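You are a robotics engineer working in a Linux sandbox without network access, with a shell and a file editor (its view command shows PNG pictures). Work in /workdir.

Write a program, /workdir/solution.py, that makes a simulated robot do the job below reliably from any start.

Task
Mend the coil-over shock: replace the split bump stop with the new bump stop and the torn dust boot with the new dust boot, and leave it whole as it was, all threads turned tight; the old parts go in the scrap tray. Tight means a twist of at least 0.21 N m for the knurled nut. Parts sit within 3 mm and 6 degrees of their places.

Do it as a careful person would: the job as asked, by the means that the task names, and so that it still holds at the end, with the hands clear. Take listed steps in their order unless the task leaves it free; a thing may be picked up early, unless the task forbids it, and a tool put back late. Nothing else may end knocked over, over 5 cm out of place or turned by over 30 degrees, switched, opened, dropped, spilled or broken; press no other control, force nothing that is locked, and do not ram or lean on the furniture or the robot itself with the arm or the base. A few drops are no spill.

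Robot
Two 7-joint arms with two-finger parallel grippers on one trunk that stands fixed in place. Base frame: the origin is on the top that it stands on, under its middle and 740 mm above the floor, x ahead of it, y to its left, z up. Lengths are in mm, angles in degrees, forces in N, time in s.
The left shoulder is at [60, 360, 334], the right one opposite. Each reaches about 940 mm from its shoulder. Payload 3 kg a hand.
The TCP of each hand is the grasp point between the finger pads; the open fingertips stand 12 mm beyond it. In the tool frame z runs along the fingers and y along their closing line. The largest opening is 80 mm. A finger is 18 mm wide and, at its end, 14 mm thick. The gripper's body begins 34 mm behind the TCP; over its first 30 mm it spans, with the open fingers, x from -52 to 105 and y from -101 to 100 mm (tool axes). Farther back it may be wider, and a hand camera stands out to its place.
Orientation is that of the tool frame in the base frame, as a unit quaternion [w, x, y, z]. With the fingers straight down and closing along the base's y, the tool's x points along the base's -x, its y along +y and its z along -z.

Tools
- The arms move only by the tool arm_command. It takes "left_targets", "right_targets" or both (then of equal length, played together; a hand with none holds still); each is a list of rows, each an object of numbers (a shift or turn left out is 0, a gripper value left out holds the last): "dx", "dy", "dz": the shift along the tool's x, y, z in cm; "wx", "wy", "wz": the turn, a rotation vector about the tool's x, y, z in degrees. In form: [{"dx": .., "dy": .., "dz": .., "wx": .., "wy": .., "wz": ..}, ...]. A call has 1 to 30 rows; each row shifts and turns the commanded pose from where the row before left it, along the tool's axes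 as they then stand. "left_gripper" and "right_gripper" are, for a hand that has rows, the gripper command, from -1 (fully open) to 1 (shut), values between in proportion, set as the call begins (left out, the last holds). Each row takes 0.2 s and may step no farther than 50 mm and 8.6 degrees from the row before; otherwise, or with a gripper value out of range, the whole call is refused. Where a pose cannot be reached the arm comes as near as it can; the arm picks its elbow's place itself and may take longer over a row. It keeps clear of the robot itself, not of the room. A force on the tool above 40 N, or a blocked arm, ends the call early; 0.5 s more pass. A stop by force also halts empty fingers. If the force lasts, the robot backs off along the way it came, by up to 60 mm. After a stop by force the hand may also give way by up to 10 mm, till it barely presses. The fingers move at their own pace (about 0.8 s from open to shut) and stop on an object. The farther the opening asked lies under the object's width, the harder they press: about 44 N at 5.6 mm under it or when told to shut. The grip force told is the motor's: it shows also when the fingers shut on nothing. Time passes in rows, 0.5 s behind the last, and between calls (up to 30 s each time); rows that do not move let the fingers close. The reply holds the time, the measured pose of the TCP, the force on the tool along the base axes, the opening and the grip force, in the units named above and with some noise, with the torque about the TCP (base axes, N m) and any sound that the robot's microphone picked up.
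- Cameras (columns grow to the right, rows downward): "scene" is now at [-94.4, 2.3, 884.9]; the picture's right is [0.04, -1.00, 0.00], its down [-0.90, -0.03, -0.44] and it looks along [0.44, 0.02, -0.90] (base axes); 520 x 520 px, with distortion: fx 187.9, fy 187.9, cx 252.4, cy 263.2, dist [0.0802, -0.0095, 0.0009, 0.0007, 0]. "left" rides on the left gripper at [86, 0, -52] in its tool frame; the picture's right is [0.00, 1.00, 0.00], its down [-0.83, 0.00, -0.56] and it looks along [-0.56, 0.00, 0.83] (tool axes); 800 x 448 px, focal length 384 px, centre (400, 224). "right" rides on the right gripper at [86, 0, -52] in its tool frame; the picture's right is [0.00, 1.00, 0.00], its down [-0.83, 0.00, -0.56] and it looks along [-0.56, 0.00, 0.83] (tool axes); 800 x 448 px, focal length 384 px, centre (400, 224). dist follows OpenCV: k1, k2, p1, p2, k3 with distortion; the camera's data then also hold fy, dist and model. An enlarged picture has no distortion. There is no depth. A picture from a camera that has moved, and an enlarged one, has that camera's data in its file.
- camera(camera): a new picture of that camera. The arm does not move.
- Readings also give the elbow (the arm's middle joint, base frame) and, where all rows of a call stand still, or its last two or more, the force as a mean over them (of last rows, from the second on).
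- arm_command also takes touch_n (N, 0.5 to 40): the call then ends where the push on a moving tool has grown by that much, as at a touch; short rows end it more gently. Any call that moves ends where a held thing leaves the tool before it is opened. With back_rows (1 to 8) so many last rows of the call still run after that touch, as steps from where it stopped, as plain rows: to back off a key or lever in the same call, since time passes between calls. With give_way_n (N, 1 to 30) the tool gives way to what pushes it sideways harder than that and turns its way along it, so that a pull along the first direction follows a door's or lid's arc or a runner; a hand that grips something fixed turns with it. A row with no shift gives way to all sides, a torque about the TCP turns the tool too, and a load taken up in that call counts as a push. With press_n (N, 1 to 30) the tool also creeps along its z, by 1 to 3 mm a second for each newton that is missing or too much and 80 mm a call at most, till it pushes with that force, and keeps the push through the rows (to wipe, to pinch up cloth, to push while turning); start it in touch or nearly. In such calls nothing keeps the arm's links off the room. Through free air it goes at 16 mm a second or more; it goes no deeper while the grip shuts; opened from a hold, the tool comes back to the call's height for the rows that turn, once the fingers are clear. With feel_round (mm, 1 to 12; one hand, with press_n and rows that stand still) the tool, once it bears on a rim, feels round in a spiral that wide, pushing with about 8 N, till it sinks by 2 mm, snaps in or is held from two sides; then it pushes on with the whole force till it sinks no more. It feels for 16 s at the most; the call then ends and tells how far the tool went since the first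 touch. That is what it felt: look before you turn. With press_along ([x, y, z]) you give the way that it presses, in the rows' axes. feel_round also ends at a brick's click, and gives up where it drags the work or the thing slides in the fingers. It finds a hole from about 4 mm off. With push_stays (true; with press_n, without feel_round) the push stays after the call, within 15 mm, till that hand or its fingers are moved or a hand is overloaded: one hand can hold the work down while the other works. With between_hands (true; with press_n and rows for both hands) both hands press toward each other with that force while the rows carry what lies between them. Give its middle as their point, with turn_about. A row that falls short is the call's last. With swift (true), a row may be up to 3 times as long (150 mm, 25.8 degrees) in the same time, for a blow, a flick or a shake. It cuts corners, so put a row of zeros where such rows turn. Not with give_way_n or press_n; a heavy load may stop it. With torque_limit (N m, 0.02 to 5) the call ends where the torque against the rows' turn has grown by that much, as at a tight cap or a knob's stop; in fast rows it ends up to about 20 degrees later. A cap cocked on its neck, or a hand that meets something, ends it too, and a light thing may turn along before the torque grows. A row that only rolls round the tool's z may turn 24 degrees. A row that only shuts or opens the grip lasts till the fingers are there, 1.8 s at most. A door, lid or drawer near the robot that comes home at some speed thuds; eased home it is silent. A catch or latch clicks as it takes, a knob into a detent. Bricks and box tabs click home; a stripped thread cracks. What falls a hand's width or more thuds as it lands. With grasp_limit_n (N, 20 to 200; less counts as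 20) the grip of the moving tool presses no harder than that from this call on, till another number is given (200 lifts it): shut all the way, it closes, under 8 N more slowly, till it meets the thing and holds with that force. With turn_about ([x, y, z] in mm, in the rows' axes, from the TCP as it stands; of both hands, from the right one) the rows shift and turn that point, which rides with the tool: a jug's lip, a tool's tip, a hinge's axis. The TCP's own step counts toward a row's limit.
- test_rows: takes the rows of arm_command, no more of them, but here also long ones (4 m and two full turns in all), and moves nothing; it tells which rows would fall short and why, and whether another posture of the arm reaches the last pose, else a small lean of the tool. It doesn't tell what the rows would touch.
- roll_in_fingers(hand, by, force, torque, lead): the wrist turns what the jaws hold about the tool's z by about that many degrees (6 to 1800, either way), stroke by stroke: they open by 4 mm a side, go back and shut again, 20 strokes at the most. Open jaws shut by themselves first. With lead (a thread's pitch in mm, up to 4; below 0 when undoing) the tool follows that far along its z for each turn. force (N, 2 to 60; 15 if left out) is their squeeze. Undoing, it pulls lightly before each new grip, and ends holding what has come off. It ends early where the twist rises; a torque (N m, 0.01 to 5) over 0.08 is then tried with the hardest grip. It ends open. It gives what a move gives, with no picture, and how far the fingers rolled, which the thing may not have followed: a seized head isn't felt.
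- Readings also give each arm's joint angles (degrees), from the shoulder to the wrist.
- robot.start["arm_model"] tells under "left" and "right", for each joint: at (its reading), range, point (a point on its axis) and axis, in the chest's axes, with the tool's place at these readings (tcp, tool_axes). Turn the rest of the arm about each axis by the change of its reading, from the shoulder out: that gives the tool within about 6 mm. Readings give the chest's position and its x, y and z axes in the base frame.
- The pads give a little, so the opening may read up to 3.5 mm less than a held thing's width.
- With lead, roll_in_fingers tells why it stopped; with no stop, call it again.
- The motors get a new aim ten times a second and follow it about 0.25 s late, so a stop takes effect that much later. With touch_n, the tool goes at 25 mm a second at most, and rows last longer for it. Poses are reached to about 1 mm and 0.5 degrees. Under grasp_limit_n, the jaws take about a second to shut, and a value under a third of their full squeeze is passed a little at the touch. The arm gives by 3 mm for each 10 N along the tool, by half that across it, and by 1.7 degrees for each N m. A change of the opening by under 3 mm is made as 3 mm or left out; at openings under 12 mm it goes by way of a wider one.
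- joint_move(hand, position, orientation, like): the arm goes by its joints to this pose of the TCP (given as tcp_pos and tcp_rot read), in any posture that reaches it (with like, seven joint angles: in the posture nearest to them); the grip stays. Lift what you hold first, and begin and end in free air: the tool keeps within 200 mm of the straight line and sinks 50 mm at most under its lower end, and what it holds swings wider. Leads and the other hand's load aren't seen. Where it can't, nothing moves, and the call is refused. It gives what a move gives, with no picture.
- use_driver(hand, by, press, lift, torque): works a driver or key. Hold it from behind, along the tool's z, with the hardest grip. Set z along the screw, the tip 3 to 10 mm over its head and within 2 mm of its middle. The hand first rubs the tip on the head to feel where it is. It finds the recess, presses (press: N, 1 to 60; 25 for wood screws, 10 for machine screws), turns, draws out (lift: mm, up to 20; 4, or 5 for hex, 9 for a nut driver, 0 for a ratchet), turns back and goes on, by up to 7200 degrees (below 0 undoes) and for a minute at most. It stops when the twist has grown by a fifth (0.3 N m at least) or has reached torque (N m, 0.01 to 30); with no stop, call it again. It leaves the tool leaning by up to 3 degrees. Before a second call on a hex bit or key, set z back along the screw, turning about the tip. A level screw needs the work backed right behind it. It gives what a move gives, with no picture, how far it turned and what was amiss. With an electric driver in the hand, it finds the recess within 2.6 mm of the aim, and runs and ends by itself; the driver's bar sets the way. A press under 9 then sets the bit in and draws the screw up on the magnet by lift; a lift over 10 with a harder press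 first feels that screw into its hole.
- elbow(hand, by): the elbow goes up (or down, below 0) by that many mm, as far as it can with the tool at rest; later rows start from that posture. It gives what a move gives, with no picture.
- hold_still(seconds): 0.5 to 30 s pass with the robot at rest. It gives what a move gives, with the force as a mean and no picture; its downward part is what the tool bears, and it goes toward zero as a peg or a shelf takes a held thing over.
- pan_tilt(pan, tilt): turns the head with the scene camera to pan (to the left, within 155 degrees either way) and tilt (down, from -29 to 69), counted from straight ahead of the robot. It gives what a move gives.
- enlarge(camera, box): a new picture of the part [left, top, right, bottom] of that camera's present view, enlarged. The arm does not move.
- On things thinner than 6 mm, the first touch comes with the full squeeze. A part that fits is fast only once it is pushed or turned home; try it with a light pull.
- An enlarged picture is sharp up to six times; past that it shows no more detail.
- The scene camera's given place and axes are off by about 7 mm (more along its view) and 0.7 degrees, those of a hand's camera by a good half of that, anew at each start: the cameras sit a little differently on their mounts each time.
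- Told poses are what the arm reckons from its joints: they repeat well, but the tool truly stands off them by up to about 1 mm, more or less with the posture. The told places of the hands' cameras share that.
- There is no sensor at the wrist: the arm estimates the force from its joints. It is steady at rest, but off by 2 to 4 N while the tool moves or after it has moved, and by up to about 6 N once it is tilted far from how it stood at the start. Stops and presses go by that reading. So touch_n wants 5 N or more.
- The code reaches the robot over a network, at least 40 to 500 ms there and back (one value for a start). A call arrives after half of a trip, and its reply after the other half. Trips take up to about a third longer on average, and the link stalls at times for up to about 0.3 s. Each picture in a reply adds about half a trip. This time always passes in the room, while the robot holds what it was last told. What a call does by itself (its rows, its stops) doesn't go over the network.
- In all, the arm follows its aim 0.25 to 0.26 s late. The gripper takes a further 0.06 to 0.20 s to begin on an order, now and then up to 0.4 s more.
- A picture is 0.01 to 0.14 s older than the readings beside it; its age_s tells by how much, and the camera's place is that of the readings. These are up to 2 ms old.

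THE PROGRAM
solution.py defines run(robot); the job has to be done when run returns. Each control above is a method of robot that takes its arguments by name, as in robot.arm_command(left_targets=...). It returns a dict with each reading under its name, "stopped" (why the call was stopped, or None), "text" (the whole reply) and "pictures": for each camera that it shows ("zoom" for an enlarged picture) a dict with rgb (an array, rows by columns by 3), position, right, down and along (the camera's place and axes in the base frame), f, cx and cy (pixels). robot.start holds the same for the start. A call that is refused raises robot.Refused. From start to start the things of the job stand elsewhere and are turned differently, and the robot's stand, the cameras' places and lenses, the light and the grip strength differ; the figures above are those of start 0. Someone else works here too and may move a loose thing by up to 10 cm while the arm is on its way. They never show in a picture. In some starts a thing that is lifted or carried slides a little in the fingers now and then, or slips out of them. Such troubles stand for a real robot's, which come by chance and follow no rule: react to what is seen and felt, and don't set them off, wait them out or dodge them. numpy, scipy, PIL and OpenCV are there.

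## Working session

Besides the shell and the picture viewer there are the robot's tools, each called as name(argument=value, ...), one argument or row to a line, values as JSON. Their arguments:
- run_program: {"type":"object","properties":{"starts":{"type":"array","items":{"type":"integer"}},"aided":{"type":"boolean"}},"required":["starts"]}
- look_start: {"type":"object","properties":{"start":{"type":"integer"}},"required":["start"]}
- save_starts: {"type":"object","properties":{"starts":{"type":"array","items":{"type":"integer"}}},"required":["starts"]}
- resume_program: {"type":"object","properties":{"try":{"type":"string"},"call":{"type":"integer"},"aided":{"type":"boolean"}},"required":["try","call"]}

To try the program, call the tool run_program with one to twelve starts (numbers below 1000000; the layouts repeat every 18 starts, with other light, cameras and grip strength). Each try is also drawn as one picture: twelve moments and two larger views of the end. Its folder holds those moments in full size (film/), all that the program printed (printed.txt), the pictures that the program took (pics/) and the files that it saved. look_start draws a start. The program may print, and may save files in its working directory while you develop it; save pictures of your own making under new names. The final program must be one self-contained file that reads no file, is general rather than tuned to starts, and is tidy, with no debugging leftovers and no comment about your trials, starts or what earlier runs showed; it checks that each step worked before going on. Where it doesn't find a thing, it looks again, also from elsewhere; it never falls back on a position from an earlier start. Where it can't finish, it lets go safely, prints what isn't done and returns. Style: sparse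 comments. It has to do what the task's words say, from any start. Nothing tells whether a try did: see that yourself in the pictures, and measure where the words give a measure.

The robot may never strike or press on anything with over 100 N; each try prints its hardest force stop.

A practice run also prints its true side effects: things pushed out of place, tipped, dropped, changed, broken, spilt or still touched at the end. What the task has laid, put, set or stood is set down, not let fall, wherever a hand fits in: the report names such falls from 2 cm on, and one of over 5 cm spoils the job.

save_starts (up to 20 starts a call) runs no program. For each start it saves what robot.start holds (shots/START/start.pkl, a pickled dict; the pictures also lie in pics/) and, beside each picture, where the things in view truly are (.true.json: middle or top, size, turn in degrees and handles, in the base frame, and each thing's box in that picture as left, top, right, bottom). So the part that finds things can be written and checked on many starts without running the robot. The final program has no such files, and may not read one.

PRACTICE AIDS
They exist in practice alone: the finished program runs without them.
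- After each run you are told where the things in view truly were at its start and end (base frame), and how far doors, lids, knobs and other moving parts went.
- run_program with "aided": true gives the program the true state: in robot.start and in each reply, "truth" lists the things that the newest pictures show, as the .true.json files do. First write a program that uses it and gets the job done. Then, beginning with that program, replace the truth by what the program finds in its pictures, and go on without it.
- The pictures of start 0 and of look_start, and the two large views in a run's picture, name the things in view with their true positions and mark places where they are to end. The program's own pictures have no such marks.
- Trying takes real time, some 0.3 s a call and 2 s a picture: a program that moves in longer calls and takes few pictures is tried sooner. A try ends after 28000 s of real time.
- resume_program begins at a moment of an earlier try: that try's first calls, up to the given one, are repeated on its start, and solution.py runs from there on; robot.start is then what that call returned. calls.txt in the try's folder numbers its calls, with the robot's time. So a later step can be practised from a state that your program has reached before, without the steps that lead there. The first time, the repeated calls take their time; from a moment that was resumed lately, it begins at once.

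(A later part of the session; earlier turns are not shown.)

```bash
cd /workdir; cat dev/job0.py
```

```text
class Job:
    def __init__(self, robot):
        self.robot = robot
        self.left, self.right = self.arms = Arm(robot, "left"), Arm(robot, "right")
        self.eyes = Eyes(robot)
        self.stack = [OLD_STOP, OLD_BOOT, SPRING, CAP, NUT]
        self.loose, self.set_down_at = {}, {}
        self.arm = self.left
        self.held = self.hold = None

    def blocks(self, without=(), tray=True):
        found = [Block(self.axis, 14, half=(45, 60)), Block(self.axis, 64, radius=33), Block(self.axis, 112, radius=17),
                 Block(self.axis, ROD_TIP, radius=6), self.leaflet]
        found += [Block(self.axis, p.seat + p.height, radius=p.radius) for p in self.stack if p not in without]
        found += [Block(pose.foot[:2], pose.foot[2] + p.height, radius=p.radius) for p, pose in self.loose.items() if p not in without]
        if tray:
            return found + [self.tray]
        rot = turn(UP * self.tray.yaw)[:2, :2]
        for offset, half in (((84, 0), (2, 75)), ((0, 74), (85, 2))):
            found += [replace(self.tray, centre=self.tray.centre + s * rot @ offset, half=half) for s in (-1, 1)]
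        return found

    def other(self, arm):
        return self.right if arm is self.left else self.left

    def load(self):
        if self.held is None: return None
        return np.array([self.hold.foot + s * self.held.height * self.hold.axis for s in np.linspace(0, 1, 5)])

    def park(self, arm):
        goal = at(arm.shoulder + [290, arm.sign * 170], 440)
        if length(goal - arm.tcp) > 20:
            arm.move(at(arm.aim, max(arm.aim[2], 330)))
            arm.move(goal, bearing(goal[:2] - arm.shoulder) - arm.sign * 45, 0)

    def use(self, arm):
        if arm is not self.arm:
            self.park(self.arm)
            self.arm = arm
        if not arm.calibrated:
            self.calibrate(arm)

    def calibrate(self, arm):
        headings = arm.headings(self.axis)
        for wish, lean, back, aside, z in ((22, 40, 10, 110, 310), (25, 0, 0, 0, 235), (14, 0, 0, 0, 235), (3, 0, 0, 0, 235), (10, 40, -45, -70, 270)):
            tcps = at(self.axis, z) + turn(np.outer(headings, UP)) @ [back, aside, 0]
            room = clearance(arm, tcps, headings, lean, 80, self.blocks())
            i = np.argmax(np.minimum(room, 30) - np.abs(np.arange(len(room)) - wish))
            self.travel(tcps[i], headings[i], lean)
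            self.eyes.shot(arm, 'calib')
        arm.calibrated = True

    def room(self, arm, tcps, headings, lean, opening, blocks, rise=200):
        tcps = np.broadcast_to(tcps, (len(headings), 3))
        high = np.c_[tcps[:, :2], np.maximum(tcps[:, 2], 300)]
        return np.minimum(clearance(arm, tcps, headings, lean, opening, blocks), clearance(arm, high, headings, lean, opening, []))

    def best(self, tcp, leans, opening, blocks, arms=None, enough=30):
        options = []
        for arm in arms or self.arms:
            headings = arm.headings(tcp, 5)
            for lean in leans:
                room = self.room(arm, tcp, headings, lean, opening, blocks)
                score = np.minimum(room, enough) - np.abs(headings - arm.heading) / 40 - 6 * (not arm.calibrated)
                i = np.argmax(score)
                options.append((score[i], room[i], arm, headings[i], lean))
        return max(options, key=lambda option: option[0])[1:]

    def travel(self, goal, heading, lean):
        arm, load = self.arm, self.load()
        below = 12 if load is None else -(load @ attitude(0, arm.lean).T)[:, 2].min()
        margin = 0 if load is None else self.held.radius
        start = arm.aim.copy()
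        for height in np.arange(max(ROD_TIP + 22 + below, min(start[2], goal[2])), 480, 20):
            arm.aim = at(start, max(height, start[2]))
            tcps, headings, leans = arm.path(at(goal, max(height, goal[2])), heading, lean, 25)
            arm.aim = start
            room = clearance(arm, tcps, headings, leans, arm.width, self.blocks(), load).min()
            if room > 15: break
        else:
            print('NO PATH', room, goal, heading, lean); height = 330
        if height > start[2] + 2: arm.move(at(start, height))
        for z in (max(height, goal[2]), goal[2]):
            if arm.move(at(goal, z), heading, lean): print('TRAVEL STOP')
            if z == goal[2]: break
        if length(arm.tcp - goal) > 3: print('FELL SHORT', arm.tcp, goal, arm.joints)

    def grasp(self, part):
        arm = self.arm
        if part.force:
            arm.grip(0, grasp_limit_n=part.force)
        else:
            arm.grip(41.5, grasp_limit_n=20); arm.rest(0.5)
        print('  grip', part.name, arm.width, arm.squeeze, arm.force, 'at', arm.tcp)
        self.held = part
        self.see_held('gripped')

    def see_held(self, tag):
        arm, part = self.arm, self.held
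        self.eyes.shot(arm, tag + ':' + part.name)
        pose = self.eyes.pose(part)
        if pose is None or length(pose.foot + UP * part.grip - arm.tcp) > 30:
            print('  LOST', part.name, self.eyes.T.get(part.name)); self.held = None
            raise Retry
        self.hold = pose.moved(arm.tool.T, -arm.tool.T @ arm.tcp)
        print('  held', tag, np.round(pose.foot + UP * part.grip - arm.tcp, 1), 'tilt', self.eyes.cur[part.name]['tilt'], 'w', arm.width)

    def tcp_for(self, foot, heading):
        return foot - attitude(heading, self.arm.lean) @ self.hold.foot

    def release(self):
        arm, part = self.arm, self.held
        arm.grip(min(80, part.width + 18)); self.held = None

    def unscrew(self):
        arm = self.arm
        ends = arm.headings(self.axis)[[0, -1]]
        low, high = ends.min(), ends.max()
        z = NUT.seat + NUT.grip
        arm.grip(44)
        self.travel(at(self.axis, z + 30), low, 0)
        arm.move(at(self.axis, z), touch_n=10)
        for stroke in range(12):
            self.eyes.shot(arm, 'stroke')
            arm.move(at(self.axis, z))
            arm.grip(0, grasp_limit_n=200 if stroke == 0 else NUT.force)
            rise = PITCH * (high - low) / 360
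            arm.roll(high - low, rise); z += rise
            before = arm.tcp[2]
            arm.move(at(self.axis, z + 3), pace=1.6)
            print('  stroke', stroke, arm.tcp, 'rise', round(arm.tcp[2] - before, 1), arm.force, arm.width, self.eyes.T[NUT.name]['centre'])
            if arm.tcp[2] - before > 2.0 and stroke > 3:
                self.held = NUT; self.see_held('off'); return
            arm.aim = at(self.axis, z + 3)
            arm.move(at(self.axis, z))
            arm.grip(40)
            arm.roll(low - high)
        raise Halt('nut')

    def take_off(self, part):
        self.use(self.left); arm = self.arm
        if part is NUT:
            self.unscrew()
        else:
            tcp = at(self.axis, part.seat + part.grip)
            opening = min(80, part.width + 20)
            room, _, heading, lean = self.best(tcp, [part.lean], opening, [self.leaflet] + self.blocks()[5 + len(self.stack):], [arm])
            arm.grip(opening)
            self.travel(at(tcp, 215), heading, lean)
            self.eyes.shot(arm, 'onshock:' + part.name)
            arm.move(at(tcp, tcp[2] + 20))
            arm.move(tcp, touch_n=8)
            self.grasp(part)
        self.stack.remove(part)
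        self.set_down_at[part] = [arm.heading, None]
        if part is SPRING:
            arm.move(tcp + UP * 7, touch_n=12)
            for dx, dy in ((2, 0), (-2, 0), (0, 2), (0, -2), (0, 0)):
                arm.move(tcp + [dx, dy, 7])
            arm.move(tcp + UP * 45, touch_n=12)
            self.see_held('half')
        arm.move(at(self.axis, ROD_TIP + 12 + part.grip + (6 if part is NUT else 0)), touch_n=12)
        self.see_held('lifted')
        if part is SPRING: print('  boot now', self.eyes.cur.get(OLD_BOOT.name))

    def lower(self, foot, tag):
        arm = self.arm
        self.see_held('over ' + tag)
        goal = self.tcp_for(foot, arm.heading)
        arm.move(goal + UP * 22)
        self.see_held('near ' + tag)
        goal = self.tcp_for(foot, arm.heading)
        arm.move(goal - UP * 6, touch_n=6)
        print('  touched at', np.round(arm.tcp - goal, 1), arm.force)
        part = self.held
        self.release()
        self.loose[part] = Pose(foot, UP)
        arm.move(at(arm.aim, foot[2] + part.height + 45))
        self.eyes.shot(arm, 'placed:' + part.name)
        print('  placed', self.eyes.cur.get(part.name))

    def set_aside(self, part):
        arm = self.arm
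        blocks = self.blocks()
        spots = np.array([[x, y, 0] for x in range(150, int(self.axis[0]) + 221, 15) for y in range(int(self.axis[1]) - 400, int(self.axis[1]) + 400, 15)], float)
        free = np.min([b.distance(spots) for b in blocks + ROBOT_BLOCKS], 0) - part.radius
        for other, pose in self.loose.items():
            if other in (OLD_BOOT, OLD_STOP): continue
            tcp = pose.foot + UP * other.grip
            _, who, heading, lean = self.best(tcp, [other.lean], 66, self.blocks(without=[other]))
            points = tcp + hand_points(66) @ attitude(heading, lean).T
            points = points[points[:, 2] < part.height + 20]
            if len(points): free = np.minimum(free, length(spots[:, None, :2] - points[:, :2]).min(1) - part.radius + 50)
        reach = length(spots[:, :2] - arm.shoulder)
        score = np.minimum(free, 80) - length(spots[:, :2] - self.axis) / 12 - 1000 * ((reach < 300) | (reach > 700))
        for spot in spots[np.argsort(-score)[:200:2]]:
            room, _, heading, lean = self.best(spot + UP * part.grip, [arm.lean], 80, blocks, [arm])
            if room > 25 and (part not in (NEW_STOP, NEW_BOOT) or self.best(spot + UP * part.grip, [part.lean], 66, blocks)[0] > 25): break
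        print('  aside', spot, heading, room)
        self.travel(at(spot, 130 + part.grip), heading, lean)
        self.lower(spot, 'table')
        self.set_down_at.setdefault(part, [None, None])[1] = heading

    def scrap(self, part):
        arm = self.arm
        self.eyes.shot(arm, 'tray')
        t = self.eyes.T['w scrap']; self.tray = replace(self.tray, centre=np.array(t['top'][:2]), yaw=t['yaw'])
        rot = turn(UP * self.tray.yaw)
        blocks = self.blocks(tray=False)
        options = []
        offsets = [(x, y) for x in (-42, 42) for y in (-32, 32)] if part is OLD_BOOT else [(x, y) for x in (-45, -22, 0, 22, 45) for y in (-35, -17, 0, 17, 35)]
        for offset in offsets:
            foot = at(self.tray.centre, 4) + rot @ at(offset, 0)
            if any(length(foot[:2] - p.foot[:2]) < 60 for p in self.loose.values()): continue
            for lean in ([arm.lean] if part is OLD_BOOT else [arm.lean, arm.lean - 12]):
                room, _, heading, _ = self.best(foot + UP * part.grip, [lean], part.width + 18, blocks, [arm])
                score = min(room, 8) - (arm.lean - lean) / 6 + (length(foot[:2] - self.axis) / 100 if part is OLD_BOOT else 0)
                options.append((score, room, foot, heading, lean))
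        _, room, foot, heading, lean = max(options, key=lambda o: o[0])
        print('  scrap', foot, heading, lean, room)
        self.travel(at(foot, 130 + part.grip), heading, lean)
        self.lower(foot, 'tray')

    def pick_up(self, part):
        for attempt in range(4):
            pose = self.loose[part]
            tcp = pose.foot + UP * part.grip
            opening = min(80, part.width + 22)
            blocks = self.blocks(without=[part])
            room, arm, heading, lean = self.best(tcp, [part.lean], opening, blocks)
            if part in (CAP, SPRING) and self.room(self.left, tcp, np.array([self.set_down_at[part][1]]), 0, opening, blocks)[0] > 10:
                arm, heading = self.left, self.set_down_at[part][1]
            if room < 9:
                room, arm, heading, lean = self.best(tcp, [30, 15, 0, -15], opening, blocks)
            print('  pick', part.name, arm.side, heading, lean, room)
            self.use(arm)
            arm.grip(opening)
            self.travel(at(tcp, 225), heading, lean)
            self.eyes.shot(arm, 'high:' + part.name)
            seen = self.eyes.pose(part)
            if seen is not None and length(seen.foot - pose.foot) > 6:
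                print('  MOVED', seen.foot - pose.foot); self.loose[part] = seen; continue
            arm.move(at(tcp, part.height + 40))
            self.eyes.shot(arm, 'hover:' + part.name)
            seen = self.eyes.pose(part)
            if seen is not None and length(seen.foot - pose.foot) > 6:
                print('  MOVED late', seen.foot - pose.foot); self.loose[part] = seen; continue
            tcp = at(seen.foot, part.grip)
            arm.move(at(tcp, part.height + 20))
            arm.move(tcp, touch_n=8)
            self.grasp(part)
            del self.loose[part]
            arm.move(tcp + UP * 25, pace=10)
            self.see_held('lifted')
            if lean != part.lean:
                self.set_aside(part); continue
            return
        raise Halt('pick')

    def put_on(self, part):
        arm = self.arm
        seat = at(self.axis, part.seat)
        if part in (CAP, SPRING):
            heading = self.set_down_at[part][0] + arm.heading - self.set_down_at[part][1]
        elif part is NUT:
            heading = arm.headings(self.axis)[[0, -1]].max()
        else:
            heading = self.best(seat + UP * part.grip, [arm.lean], 66, [self.leaflet] + self.blocks()[5 + len(self.stack):], [arm])[2]
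        self.travel(self.tcp_for(at(self.axis, ROD_TIP + 25), heading), heading, arm.lean)
        self.see_held('over rod')
        arm.move(self.tcp_for(at(self.axis, ROD_TIP + 5), heading))
        self.see_held('at rod')
        arm.move(self.tcp_for(at(self.axis, ROD_TIP + 4), heading))
        if part is NUT:
            return self.screw()
        goal = self.tcp_for(seat, heading)
        for attempt in range(5):
            stopped = arm.move(goal - UP * 5, touch_n=7)
            print('  down', np.round(arm.tcp - goal, 1), arm.force)
            if 'left the tool' in stopped: continue
            if arm.tcp[2] - goal[2] < 3.5: break
            self.eyes.shot(arm, 'caught:' + part.name)
            if part.force:
                arm.command([{'dx': 0}] * 5, press_n=10, feel_round=2, press_along=[float(v) for v in arm.tool.T @ -UP]); arm.adopt(1)
                print('  felt', np.round(arm.tcp - goal, 1), arm.force)
                goal = at(arm.tcp, goal[2])
                if arm.tcp[2] - goal[2] < 3.5: break
        self.eyes.shot(arm, 'seated:' + part.name)
        self.release()
        arm.move(at(arm.aim, 225))
        self.eyes.shot(arm, 'on:' + part.name)
        self.stack.append(part)
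        print('  on', self.eyes.cur.get(part.name))

    def screw(self):
        arm = self.arm
        ends = arm.headings(self.axis)[[0, -1]]
        low, high = ends.min(), ends.max()
        arm.move(self.tcp_for(at(self.axis, 183), arm.heading), touch_n=6)
        print('  nut touch', arm.tcp, arm.force)
        arm.roll(low - high, pace=20, press_n=4); arm.adopt(1)
        print('  started', arm.tcp, arm.force)
        z = arm.tcp[2] + 0.5
        for stroke in range(12):
            arm.grip(40); self.held = None
            arm.move(at(self.axis, z))
            arm.roll(high - arm.heading)
            self.eyes.shot(arm, 'screw')
            arm.move(at(self.axis, z))
            arm.grip(0, grasp_limit_n=20)
            stopped = arm.roll(low - high, -PITCH * (high - low) / 360, pace=20, torque_limit=0.3)
            z = max(arm.aim[2], 192.5)
            print('  stroke', stroke, arm.tcp, round(arm.heading), arm.twist, arm.force, self.eyes.T[NUT.name]['centre'])
            if stopped or stroke >= 8:
                arm.grip(40); arm.adopt(1); arm.roll(min(high - arm.heading, 90) + 1); arm.move(at(self.axis, z))
                arm.grip(0, grasp_limit_n=200)
                twists = []
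                for step in range(16):
                    arm.roll(-3); twists.append(arm.twist)
                    if len(twists) > 3 and np.mean(twists[-4:]) > 0.4: break
                print('  twists', twists)
                if np.mean(twists[-4:]) > 0.28: break
        arm.grip(50)
        arm.move(at(self.axis, 235))
        self.eyes.shot(arm, 'on:' + NUT.name)
        self.stack.append(NUT)

    def carry_out(self):
        for arm in self.arms: self.park(arm)
        self.eyes.overview()
        T = self.eyes.T
        if NEW_STOP.name not in T or NEW_BOOT.name not in T:
            for arm in self.arms:
                self.arm = arm; arm.move(at([330, arm.sign * -60 - 200 * (arm.sign < 0)], 420), 0 if arm.sign > 0 else -90, 30); self.eyes.shot(arm, 'search'); self.park(arm)
            self.arm = self.left; self.eyes.cur = T
        self.axis = np.array(T[NUT.name]['centre'][:2])
        self.leaflet = Block(np.array(T['leaflet']['centre'][:2]), 265, half=(97, 210), yaw=T['leaflet']['yaw'] + 90, slope=0.51)
        self.tray = Block(np.array(T['w scrap']['top'][:2]), 35, half=(85, 75), yaw=T['w scrap']['yaw'])
        for part in NEW_STOP, NEW_BOOT:
            self.loose[part] = self.eyes.pose(part)
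        for part in NUT, CAP, SPRING, OLD_BOOT, OLD_STOP:
            print(f'== off {part.name} t={self.robot.t} call={_calls[0]}')
            self.take_off(part)
            (self.scrap if part in (OLD_BOOT, OLD_STOP) else self.set_aside)(part)
        self.park(self.arm); self.eyes.overview()
        for part in NEW_STOP, NEW_BOOT, SPRING, CAP, NUT:
            print(f'== on {part.name} t={self.robot.t} call={_calls[0]}')
            self.pick_up(part)
            self.put_on(part)
        self.park(self.arm); self.eyes.overview()


def run(robot):
    np.set_printoptions(suppress=True, precision=1)
    t0 = time.time()
    job = Job(Spy(robot))
    try:
        job.carry_out()
    except Retry:
        print('RETRY', job.arm.tcp, job.arm.width)
        job.arm.rest(1.0); job.arm.grip(80); job.arm.move(at(job.arm.aim, max(300, job.arm.aim[2]))); job.eyes.shot(job.arm, 'lost')
        job.park(job.arm); job.eyes.overview()
        print(job.eyes.cur)
    print('real', time.time() - t0, 'sim', job.robot.t)
```

```bash
cd /workdir/dev; for f in harness.py aided_eyes.py ds.py vl.py t_cal.py t_hand.py t_on.py t_ov.py t_find.py mk_e.sh e1.py lg.py; do echo "#### $f"; cat $f; done
```

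```text
#### harness.py
import json as _json, time as _time
_calls=[0]
def LOG(d):
    d['call']=_calls[0]
    open('log.jsonl','a').write(_json.dumps(d,default=lambda o:np.asarray(o).tolist())+'\n')
class Spy:
    def __init__(s,robot):
        s._r=robot; s.start=robot.start; s.Refused=robot.Refused; s.T={}; s.t=0
    def __getattr__(s,name):
        f=getattr(s._r,name)
        def g(**k):
            t0=_time.time(); r=f(**k); _calls[0]+=1; s.t=r.get('t',s.t)
            d=dict(kind='call',name=name,t=r.get('t'),real=round(_time.time()-t0,2),args={a:(b if 'targets' not in a else len(b)) for a,b in k.items()},stopped=r.get('stopped'),truth=r.get('truth'))
            for h in('left','right'):
                for key in('_tcp_pos','_tcp_rot','_contact_force','_moment','_width','_gripper_force','_joint angles'): d[h+key]=r.get(h+key)
            extra=[l for l in r['text'].split('\n') if not l.startswith(('left','right','chest','head','t:'))]
            d['text']=extra
            LOG(d)
            if r.get('stopped'): print(f'   [{_calls[0]}] stop:',r['stopped'][:90])
            for l in extra:
                if 'sound' in l or 'heard' in l: print(f'   [{_calls[0]}]',l[:200])
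            return r
        return g
#### aided_eyes.py
import json, time
class Eyes:
    """Aided stand-in: takes the pictures, answers with the truth."""
    def __init__(self, robot):
        self.robot=robot; self.T={}; self.upd(robot.start)
    def upd(self,r):
        self.cur={t['name']:t for t in r.get('truth',[])}; self.T.update(self.cur)
    def shot(self,arm,tag,zoom=None):
        r=self.robot.camera(camera=arm.side); self.upd(r)
        LOG(dict(kind='pic',tag=tag,side=arm.side,tcp=arm.tcp,tool=arm.tool,width=arm.width,heading=float(arm.heading),lean=float(arm.lean),truth=r.get('truth')))
        return r['pictures'][arm.side]
    def overview(self):
        pic=self.robot.start['pictures']['scene']
        P=np.array([[x,y,z] for x,z in((70,0),(700,270)) for y in(-600,540)])-pic['position']
        uv=np.c_[P@pic['right'],P@pic['down']]/(P@pic['along'])[:,None]*pic['f']+[pic['cx'],pic['cy']]
        c=(uv.min(0)+uv.max(0))/2; h=np.ptp(uv,axis=0).max()/2
        r=self.robot.enlarge(camera='scene',box=[int(v) for v in np.clip(np.r_[c-h,c+h],0,520)]); self.upd(r)
        LOG(dict(kind='pic',tag='overview',side='scene',truth=r.get('truth')))
    def pose(self,part):
        t=self.cur.get(part.name)
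        if t is None: return None
        if t['tilt']>20: print('   TILTED',t)
        return Pose(np.array(t['centre'])-UP*part.height/2,UP)
#### ds.py
import json,glob,sys,os,numpy as np,cv2
def load(f):
    d={k:(np.array(v) if isinstance(v,list) else v) for k,v in json.load(open(f[:-4]+'.json')).items()}
    d['rgb']=cv2.imread(f)[:,:,::-1].copy(); d['file']=f; return d
def entries(run):
    run=run if run.startswith('/') else '/workdir/runs/'+run
    E=[d for d in map(json.loads,open(run+'/log.jsonl')) if d['kind']=='pic']
    F=sorted(f for f in glob.glob(run+'/pics/*.png') if not os.path.basename(f).startswith('000'))
    F=sorted(F,key=lambda f:int(os.path.basename(f).split('_')[0]))[-len(E):] if len(F)>len(E) else F
    for e,f in zip(E,F): e['file']=f; e['T']={t['name']:t for t in e.get('truth') or []}
    return E
if __name__=='__main__':
    # ds.py cols scale tagpattern runs...
    import re
    cols,sc,pat=int(sys.argv[1]),float(sys.argv[2]),sys.argv[3]
    S=[e for r in sys.argv[4:] for e in entries(r) if re.search(pat,e['tag'])]
    ims=[cv2.resize(cv2.imread(e['file']),None,fx=sc,fy=sc,interpolation=cv2.INTER_AREA if sc<1 else cv2.INTER_CUBIC) for e in S]
    H=max(i.shape[0] for i in ims);W=max(i.shape[1] for i in ims)
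    M=np.zeros((-(-len(ims)//cols)*H,cols*W,3),np.uint8)
    for k,(i,e) in enumerate(zip(ims,S)):
        r,c=divmod(k,cols); M[r*H:r*H+i.shape[0],c*W:c*W+i.shape[1]]=i
        cv2.putText(M,e['file'].split('/')[-3][-7:]+' '+str(e['call'])+' '+e['tag'],(c*W+3,r*H+12),0,0.4,(0,255,0),1)
    cv2.imwrite('/tmp/m.png',M); print(len(S))
#### vl.py
import sys; sys.path.insert(0,'/workdir/dev')
import glob as _g
for _f in sorted(_g.glob('/workdir/src/[a-f]*.py')): exec(compile(open(_f).read(),_f,'exec'))
from ds import entries,load
np.set_printoptions(suppress=True,precision=2,linewidth=200)
def draw(view,items,scale=2,box=None,gamma=0.6,text='',size=None):
    im=(255*(view.rgb/255)**gamma).astype(np.uint8)[:,:,::-1]
    P=[view.project(view.outline(*it)[0]) for it in items]
    if box is None:
        A=np.vstack(P) if P and len(np.vstack(P)) else np.array([[0,0],im.shape[1::-1]])
        c=(A.min(0)+A.max(0))/2; h=np.ptp(A,axis=0).max()/2*1.15+8; box=np.r_[c-h,c+h]
    if size: scale=size/(box[2]-box[0])
    W,H=int(round((box[2]-box[0])*scale)),int(round((box[3]-box[1])*scale))
    out=cv2.warpAffine(im,np.array([[scale,0,-box[0]*scale],[0,scale,-box[1]*scale]],float),(W,H),flags=cv2.INTER_CUBIC)
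    for p in P:
        for q in (p-box[:2])*scale: cv2.circle(out,tuple(int(v) for v in np.round(q*8)),6,(0,255,0),-1,cv2.LINE_AA,3)
    cv2.putText(out,text,(2,12),0,0.42,(255,0,255),1)
    return out
def sheet(ims,cols,f='/tmp/m.png'):
    H=max(i.shape[0] for i in ims);W=max(i.shape[1] for i in ims)
    M=np.zeros((-(-len(ims)//cols)*H,cols*W,3),np.uint8)
    for k,i in enumerate(ims):
        r,c=divmod(k,cols); M[r*H:r*H+i.shape[0],c*W:c*W+i.shape[1]]=i
    cv2.imwrite(f,M)
RUNS=['023_start1','023_start2','023_start3','023_start4']+['025_start%d'%i for i in (5,6,7,8,9,10,11,12,13,14,16,17)]
#### t_cal.py
exec(open('/workdir/dev/vl.py').read())
import time,pickle
def fingers(view,tcp,tool,width):
    pts=hand_points(width)[:24]
    for half in pts[:12],pts[12:]: view.open[view.hull(tcp+half@tool.T,4)]=0
def mk(e,lens=np.zeros(6)):
    v=View(load(e['file']),lens)
    if e['side']!='scene': fingers(v,np.array(e['tcp']),np.array(e['tool']),e['width'])
    return v
def calib(E,guess,verbose=False):
    views=[mk(e) for e in E]; values=np.zeros(10); doubt=np.r_[4,4,8,.6,.6,.6,20,20,1,3]
    base=Pose.upright(at(guess,0)); pose_of=lambda v:base.moved(v[6:9],turn(UP*v[9]),base.foot)
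    found=[]
    def joint(values,spread):
        def misses(v):
            out=[]
            for view,local,targets,normals,_ in found:
                view.correct(v[:6]); out.append(((view.project(pose_of(v).outward(local))-targets)*normals).sum(1))
            return np.concatenate(out)
        w=np.concatenate([f[4] for f in found])
        for s in spread: values=solve(misses,values,doubt,w,s)
        return values,misses(values),w
    def matched(view,pose,reach):
        p,n=view.outline(WHOLE,pose); t,s=view.match(p,n,reach); return view,pose.inward(p),t,n,s
    for i,view in enumerate(views):
        view.correct(values[:6]); pose=pose_of(values)
        s,pose=view.search(WHOLE,[pose],lattice(1.5,27,27,9) if i==0 else lattice(0.9,9,9,9))
        s2,pose=view.fit(WHOLE,pose,(4,4,4,.6,.6,2))
        found.append(matched(view,pose,2))
        values,m,w=joint(values,(20,4,1))
        if verbose: print(i,round(s,2),round(s2,2),pose.foot,values)
    for reach in 3,2:
        for v in views: v.correct(values[:6])
        found=[matched(v,pose_of(values),reach) for v in views]
        values,m,w=joint(values,(0.7,))
    for v in views: v.correct(values[:6])
    return values,pose_of(values),views,np.mean(w*np.exp(-(m/1.2)**2))
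if __name__=='__main__':
    rng=np.random.default_rng(0); out={}
    for r in sys.argv[1:] or RUNS:
        A=entries(r); ax=np.array(A[0]['T']['knurled nut']['centre'][:2])
        E=[e for e in A if e['tag']=='calib' and e['side']=='left']
        t=time.time(); values,pose,views,sc=calib(E,ax+rng.uniform(-18,18,2),len(sys.argv)>1)
        print(r,values[:6],'err',pose.foot-at(ax,0),'yaw %.2f score %.2f'%(values[9],sc),'t %.1f'%(time.time()-t)); out[r]=(values[:6],pose.foot)
    if len(sys.argv)>1: sheet([draw(v,[(WHOLE,pose)],size=620) for v in views],3)
    else: pickle.dump(out,open('/workdir/dev/cal.pkl','wb'))
#### t_hand.py
exec(open('/workdir/dev/t_prof.py').read())
import re
GR={'knurled nut':13.5,'spring top cap':18.5,'coil spring':97,'new bump stop':19,'split bump stop':17,'new dust boot':73,'torn dust boot':73}
def inhand(v,e,name,p,first):
    sh=SH[name][0]; tool=np.array(e['tool']); y=tool[:,1]
    sy=min(1,(e['width']+1.3)/32) if name=='new bump stop' else min(1,(e['width']+.5)/44) if name=='new dust boot' else 1
    M=np.eye(3)+(sy-1)*np.outer(y,y)
    poses=[p.moved(0,turn(UP*a),p.foot) for a in (sh.yaws if first else [0])]
    poses=[Pose(q.foot,M@q.frame) for q in poses]
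    s0,q=v.search(sh,poses,lattice(0.6,*((3,.6,3) if first else (8,1.2,8)))@tool.T)
    s,q=v.fit(sh,q,(3,3,3,1.5,1.5,20 if name=='coil spring' else .01))
    return s0,s,Pose(q.foot,np.linalg.inv(M)@q.frame)
rows=[]
for name in sys.argv[1:]:
  R=[]; bad=[]
  for r in RUNS:
    hold=None
    for e in entries(r):
        if ':' not in e['tag'] or e['side']!='left': continue
        st,nm=e['tag'].split(':')
        if nm!=name or st in('hover','high','placed','on','onshock','seated','caught'): continue
        v=mk(e,CAL[r][0]); tcp,tool=np.array(e['tcp']),np.array(e['tool']); first=st in('gripped','off')
        p=Pose.upright(tcp-UP*GR[name]) if first else hold.moved(tcp,tool)
        s0,s,p=inhand(v,e,name,p,first); hold=p.moved(-tool.T@tcp,tool.T)
        if name not in e['T']: print('no truth',r,e['tag'],s); continue
        off=CAL[r][1]-np.round(CAL[r][1]/10)*10
        d=(p.point(SH[name][1]/2)-e['T'][name]['centre']-off)@turn(UP*e['heading'])
        R.append([*d,p.tilt-e['T'][name]['tilt'],s0,s])
        if np.abs(d).max()>2 or s<.3 or abs(R[-1][3])>3: print('  ',r,e['call'],e['tag'],d,'tilt %.1f/%d s %.2f %.2f'%(p.tilt,e['T'][name]['tilt'],s0,s)); bad.append(draw(v,[(SH[name][0],p)],size=310,text=r[-7:]+' '+e['tag']))
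  R=np.array(R); print(name,len(R),'median',np.median(R,0),'mad',1.48*np.median(np.abs(R-np.median(R,0)),0),'min score',np.percentile(R[:,4:],2,axis=0))
  if bad: sheet(bad[:18],6,'/tmp/bad_%s.png'%name.replace(' ','_'))
#### t_on.py
exec(open('/workdir/dev/t_prof.py').read())
import re
SEAT={'knurled nut':180,'spring top cap':158,'coil spring':65,'new bump stop':112,'split bump stop':112,'new dust boot':62,'torn dust boot':62}
ROD=Lathe((0,100),(6,100),(6,155),(5,155),(5,190),(0,190))
def go(pat,name,zr=8):
  R=[]; bad=[]
  for r in RUNS[3:]:
    for e in entries(r):
        if e['side']!='left' or not re.fullmatch(pat,e['tag']) or name not in e['T']: continue
        if length(np.array(e['T'][name]['centre'][:2])-CAL[r][1][:2])>5: continue
        v=mk(e,CAL[r][0]); sh=SH[name][0]; base=CAL[r][1]; z=e['T'][name]['centre'][2]-SH[name][1]/2
        p=Pose.upright(base+UP*z); oth=[(ROD,Pose.upright(base))]
        s0,p=v.search(sh,[p.moved(0,turn(UP*a),p.foot) for a in sh.yaws],lattice(0.6,1.8,1.8,zr),oth)
        s,p=v.fit(sh,p,(2,2,3,.5,.5,20 if name=='coil spring' else .01),oth)
        d=(p.foot-base-UP*z)@turn(UP*e['heading']); R.append([*d,p.foot[2]-base[2]-SEAT[name],p.tilt,s0,s])
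        if np.abs(d).max()>2 or s<.3: print('  ',r,e['call'],e['tag'],d,'%.2f %.2f'%(s0,s))
  R=np.array(R); print(pat,len(R),'median',np.median(R,0),'mad',1.48*np.median(np.abs(R-np.median(R,0)),0),'min',R[:,5:].min(0))
if sys.argv[1]=='a':
    go('stroke','knurled nut'); go('on:knurled nut','knurled nut')
else:
    for n in 'spring top cap','coil spring','new bump stop','split bump stop','new dust boot','torn dust boot': go('(on|onshock):'+n,n)
    go('(gripped|seated):spring top cap','spring top cap')
#### t_ov.py
exec(open('/workdir/dev/t_prof.py').read())
def spot(view,shape,places,yaws,reach,doubt=(9,9,.5,.1,.1,4)):
    found=[]
    for place in places:
        shifts=lattice(1.7*view.scale(place),reach,reach,0)
        pose=view.search(shape,[Pose.upright(at(place,0),yaw) for yaw in yaws],shifts)[1]
        found.append(view.fit(shape,pose,doubt))
    return sorted(found,key=lambda f:-f[0])
ims=[]
for r in RUNS:
    A=entries(r); e=A[0]; T={}
    for a in A[::-1]: T.update(a['T'])
    t=time.time(); v=mk(e)
    S=spot(v,WHOLE,v.likely(v.tinted(BLUE),8,90,4),[0],36)
    R=spot(v,TRAY,v.likely(v.tinted(RED),20,150,2),range(0,180,4),24)
    L=spot(v,LEAFLET,v.likely(v.busy&v.tinted(PALE),133,250,3),range(-40,41,2),70)
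    d=S[0][1].foot[:2]-T['knurled nut']['centre'][:2]
    yaw=lambda p:bearing(p.frame[:,0])
    print(r,'shock',d,np.array([s for s,_ in S]),'tray',R[0][1].foot[:2]-T['w scrap']['top'][:2]-d,'%.1f'%((yaw(R[0][1])-T['w scrap']['yaw']+90)%180-90),np.array([s for s,_ in R]),
      'leaf',L[0][1].foot[:2]-T['leaflet']['centre'][:2]-d,'%.1f'%(yaw(L[0][1])-T['leaflet']['yaw']-90),np.array([s for s,_ in L]),'%.1f'%(time.time()-t))
    ims.append(draw(v,[(WHOLE,S[0][1]),(TRAY,R[0][1]),(LEAFLET,L[0][1])],size=470,gamma=1))
sheet(ims[::2],4)
#### t_find.py
exec(open('/workdir/dev/t_prof.py').read())
import re
PARTS={p.name:p for p in(NUT,CAP,SPRING,OLD_BOOT,OLD_STOP,NEW_BOOT,NEW_STOP)}
def corners(b):
    out,_=circle(np.radians(np.arange(0,360,30)))
    base=(rectangle(*b.half,0)[:,None]+b.radius*out).reshape(-1,3)@turn(UP*b.yaw).T+at(b.centre,0)
    return np.vstack([base,base+UP*b.top])
def mask_known(v,T,ax,but,e):
    L=Pose.upright(at(T['leaflet']['centre'],0),T['leaflet']['yaw']+90)
    v.open[v.hull(L.outward(LEAFLET.points),3)]=0
    for b in [Block(ax,14,half=(45,60)),Block(ax,64,radius=33),Block(ax,140,radius=17),Block(ax,190,radius=6)]+ROBOT_BLOCKS[:2]: 
        P=corners(b)
        if ((P-v.camera.foot)@v.camera.axis).min()>20: v.open[v.hull(P,2)]=0
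    for n,t in e['T'].items():
        if n in PARTS and n!=but and t['tilt']<5: v.open[v.hull(PARTS[n].skin(truth_pose(e,n)),2)]=0
pat=sys.argv[1]; R={}; bad=[]
for r in eval(sys.argv[2]):
    A=entries(r); T={}
    for a in A[::-1]: T.update(a['T'])
    ax=np.array(T['knurled nut']['centre'][:2]); lens=None
    for e in A:
        if not re.match(pat,e['tag']) or e['side']=='right': continue
        for n,part in PARTS.items():
            if n not in e['T'] or e['T'][n]['centre'][2]>60: continue
            if ':' in e['tag'] and not e['tag'].endswith(n): continue
            if e['side']=='scene':
                if lens is None:
                    v=mk(e); p=v.spot(WHOLE,[at(ax,0)],[0],(30,30))[1]; lens=np.r_[v.told.frame.T@(at(ax,0)-p.foot),0,0,0]
                v=mk(e,lens)
            else: v=mk(e,CAL[r][0])
            mask_known(v,T,ax,n,e); t=time.time()
            size=max(part.height,2*part.radius)
            places=v.likely(v.tinted(part.tint)&v.busy,part.height/2,size,12)
            if e['side']!='scene': places=[p for p in places if length(p[:2]-e['T'][n]['centre'][:2])<130]
            else: places=[p for p in places if length(p[:2]-ax)<560 and p[0]<ax[0]+380]
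            fl=4 if 'torn' in n or 'split' in n else 0
            F=sorted([v.recognise(part,p,fl)+(i,) for i,p in enumerate(places[:4])],key=first,reverse=True)
            if not F or F[0][1] is None: print(r,e['call'],n,'none'); continue
            s,p,i=F[0]; d=p.point(part.height/2)-e['T'][n]['centre']
            if e['side']=='left': d=d-(CAL[r][1]-np.round(CAL[r][1]/10)*10)
            R.setdefault(n,[]).append([*np.abs(d[:2]),s,F[1][0] if len(F)>1 else 0,i,time.time()-t])
            if length(d)>(9 if e['side']=='scene' else 2.5) or abs(p.tilt-e['T'][n]['tilt'])>10 or s<.42:
                print(r,e['call'],e['tag'],n,d,'tilt %.0f/%d'%(p.tilt,e['T'][n]['tilt']),np.array([f[0] for f in F]),flush=True); bad.append(draw(v,[(part.shape,p)],size=230,text=r[-7:]+n))
for n in R: print(n,len(R[n]),'med',np.median(R[n],0),'max',np.max(R[n],0),'min s %.2f'%np.min(R[n],0)[2])
if bad: sheet(bad[:24],8,sys.argv[3])
#### mk_e.sh
cd /workdir
python3 - <<'P' > /tmp/model.py
import pickle
st=pickle.load(open('/workdir/shots/0/start.pkl','rb'))
print('MODEL=',repr(st['arm_model']))
P
cat src/a_head.py src/b_arm.py src/c_plan.py src/d_parts.py dev/harness.py /tmp/model.py dev/e1.py > solution.py
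#### e1.py
def run(robot):
    robot.start['arm_model']=MODEL
    robot=Spy(robot); arm=Arm(robot,'left'); 
    def rep(tag):
        r=robot.hold_still(seconds=0.5); T={t['name']:t for t in r['truth']}
        print(tag,arm.tcp,arm.force,[(T[n]['centre'],T[n]['tilt'],T[n]['yaw']) for n in('coil spring','torn dust boot') if n in T])
    robot.camera(camera='left')
    P=np.array([330,50,162.]); rep('start')
    arm.move(P+[0,0,7],touch_n=12); rep('slow 7')
    for d in([1.5,0],[-1.5,0],[0,1.5],[0,-1.5],[0,0]):
        arm.move(P+[*d,7]); rep(f'side {d}')
    arm.move(P+[0,0,-1],touch_n=8); rep('down')
    arm.move(P+[0,0,7],touch_n=12); rep('slow 7')
    arm.roll(20); rep('roll'); arm.roll(-20); rep('roll')
    arm.move(P+[0,0,7],lean=2); rep('lean'); arm.move(P+[0,0,7],lean=-2); rep('lean'); arm.move(P+[0,0,7],lean=0); rep('lean')
    arm.move(P+[0,0,-1],touch_n=8); rep('down')
    arm.move(P+[0,0,10]); rep('quick 10')
    arm.move(P+[0,0,-1],touch_n=8); rep('down')
    arm.move(P+[0,0,20]); rep('quick 20')
    arm.move(P+[0,0,-1],touch_n=8); rep('down')
    arm.move(P+[0,0,40]); rep('quick 40')
#### lg.py
import json,sys,numpy as np
run=sys.argv[1]; a,b=int(sys.argv[2]),int(sys.argv[3]); names=sys.argv[4:]
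for l in open(f'/workdir/runs/{run}/log.jsonl'):
    d=json.loads(l)
    if not a<=d['call']<=b: continue
    if d['kind']=='pic': print('      pic',d['tag']); continue
    if d['name'] in('camera','enlarge') : continue
    h='right' if 'right_targets' in d['args'] else 'left'
    print(d['call'],d['t'],d['name'][:4],{k.replace('left_','').replace('right_',''):(round(v,2) if isinstance(v,float) else v) for k,v in d['args'].items()},d[h+'_tcp_pos'],d[h+'_contact_force'],d[h+'_width'],(d['stopped'] or '')[:70],[(t['centre'],t['tilt']) for t in d['truth'] or [] if any(n in t['name'] for n in names)])
```

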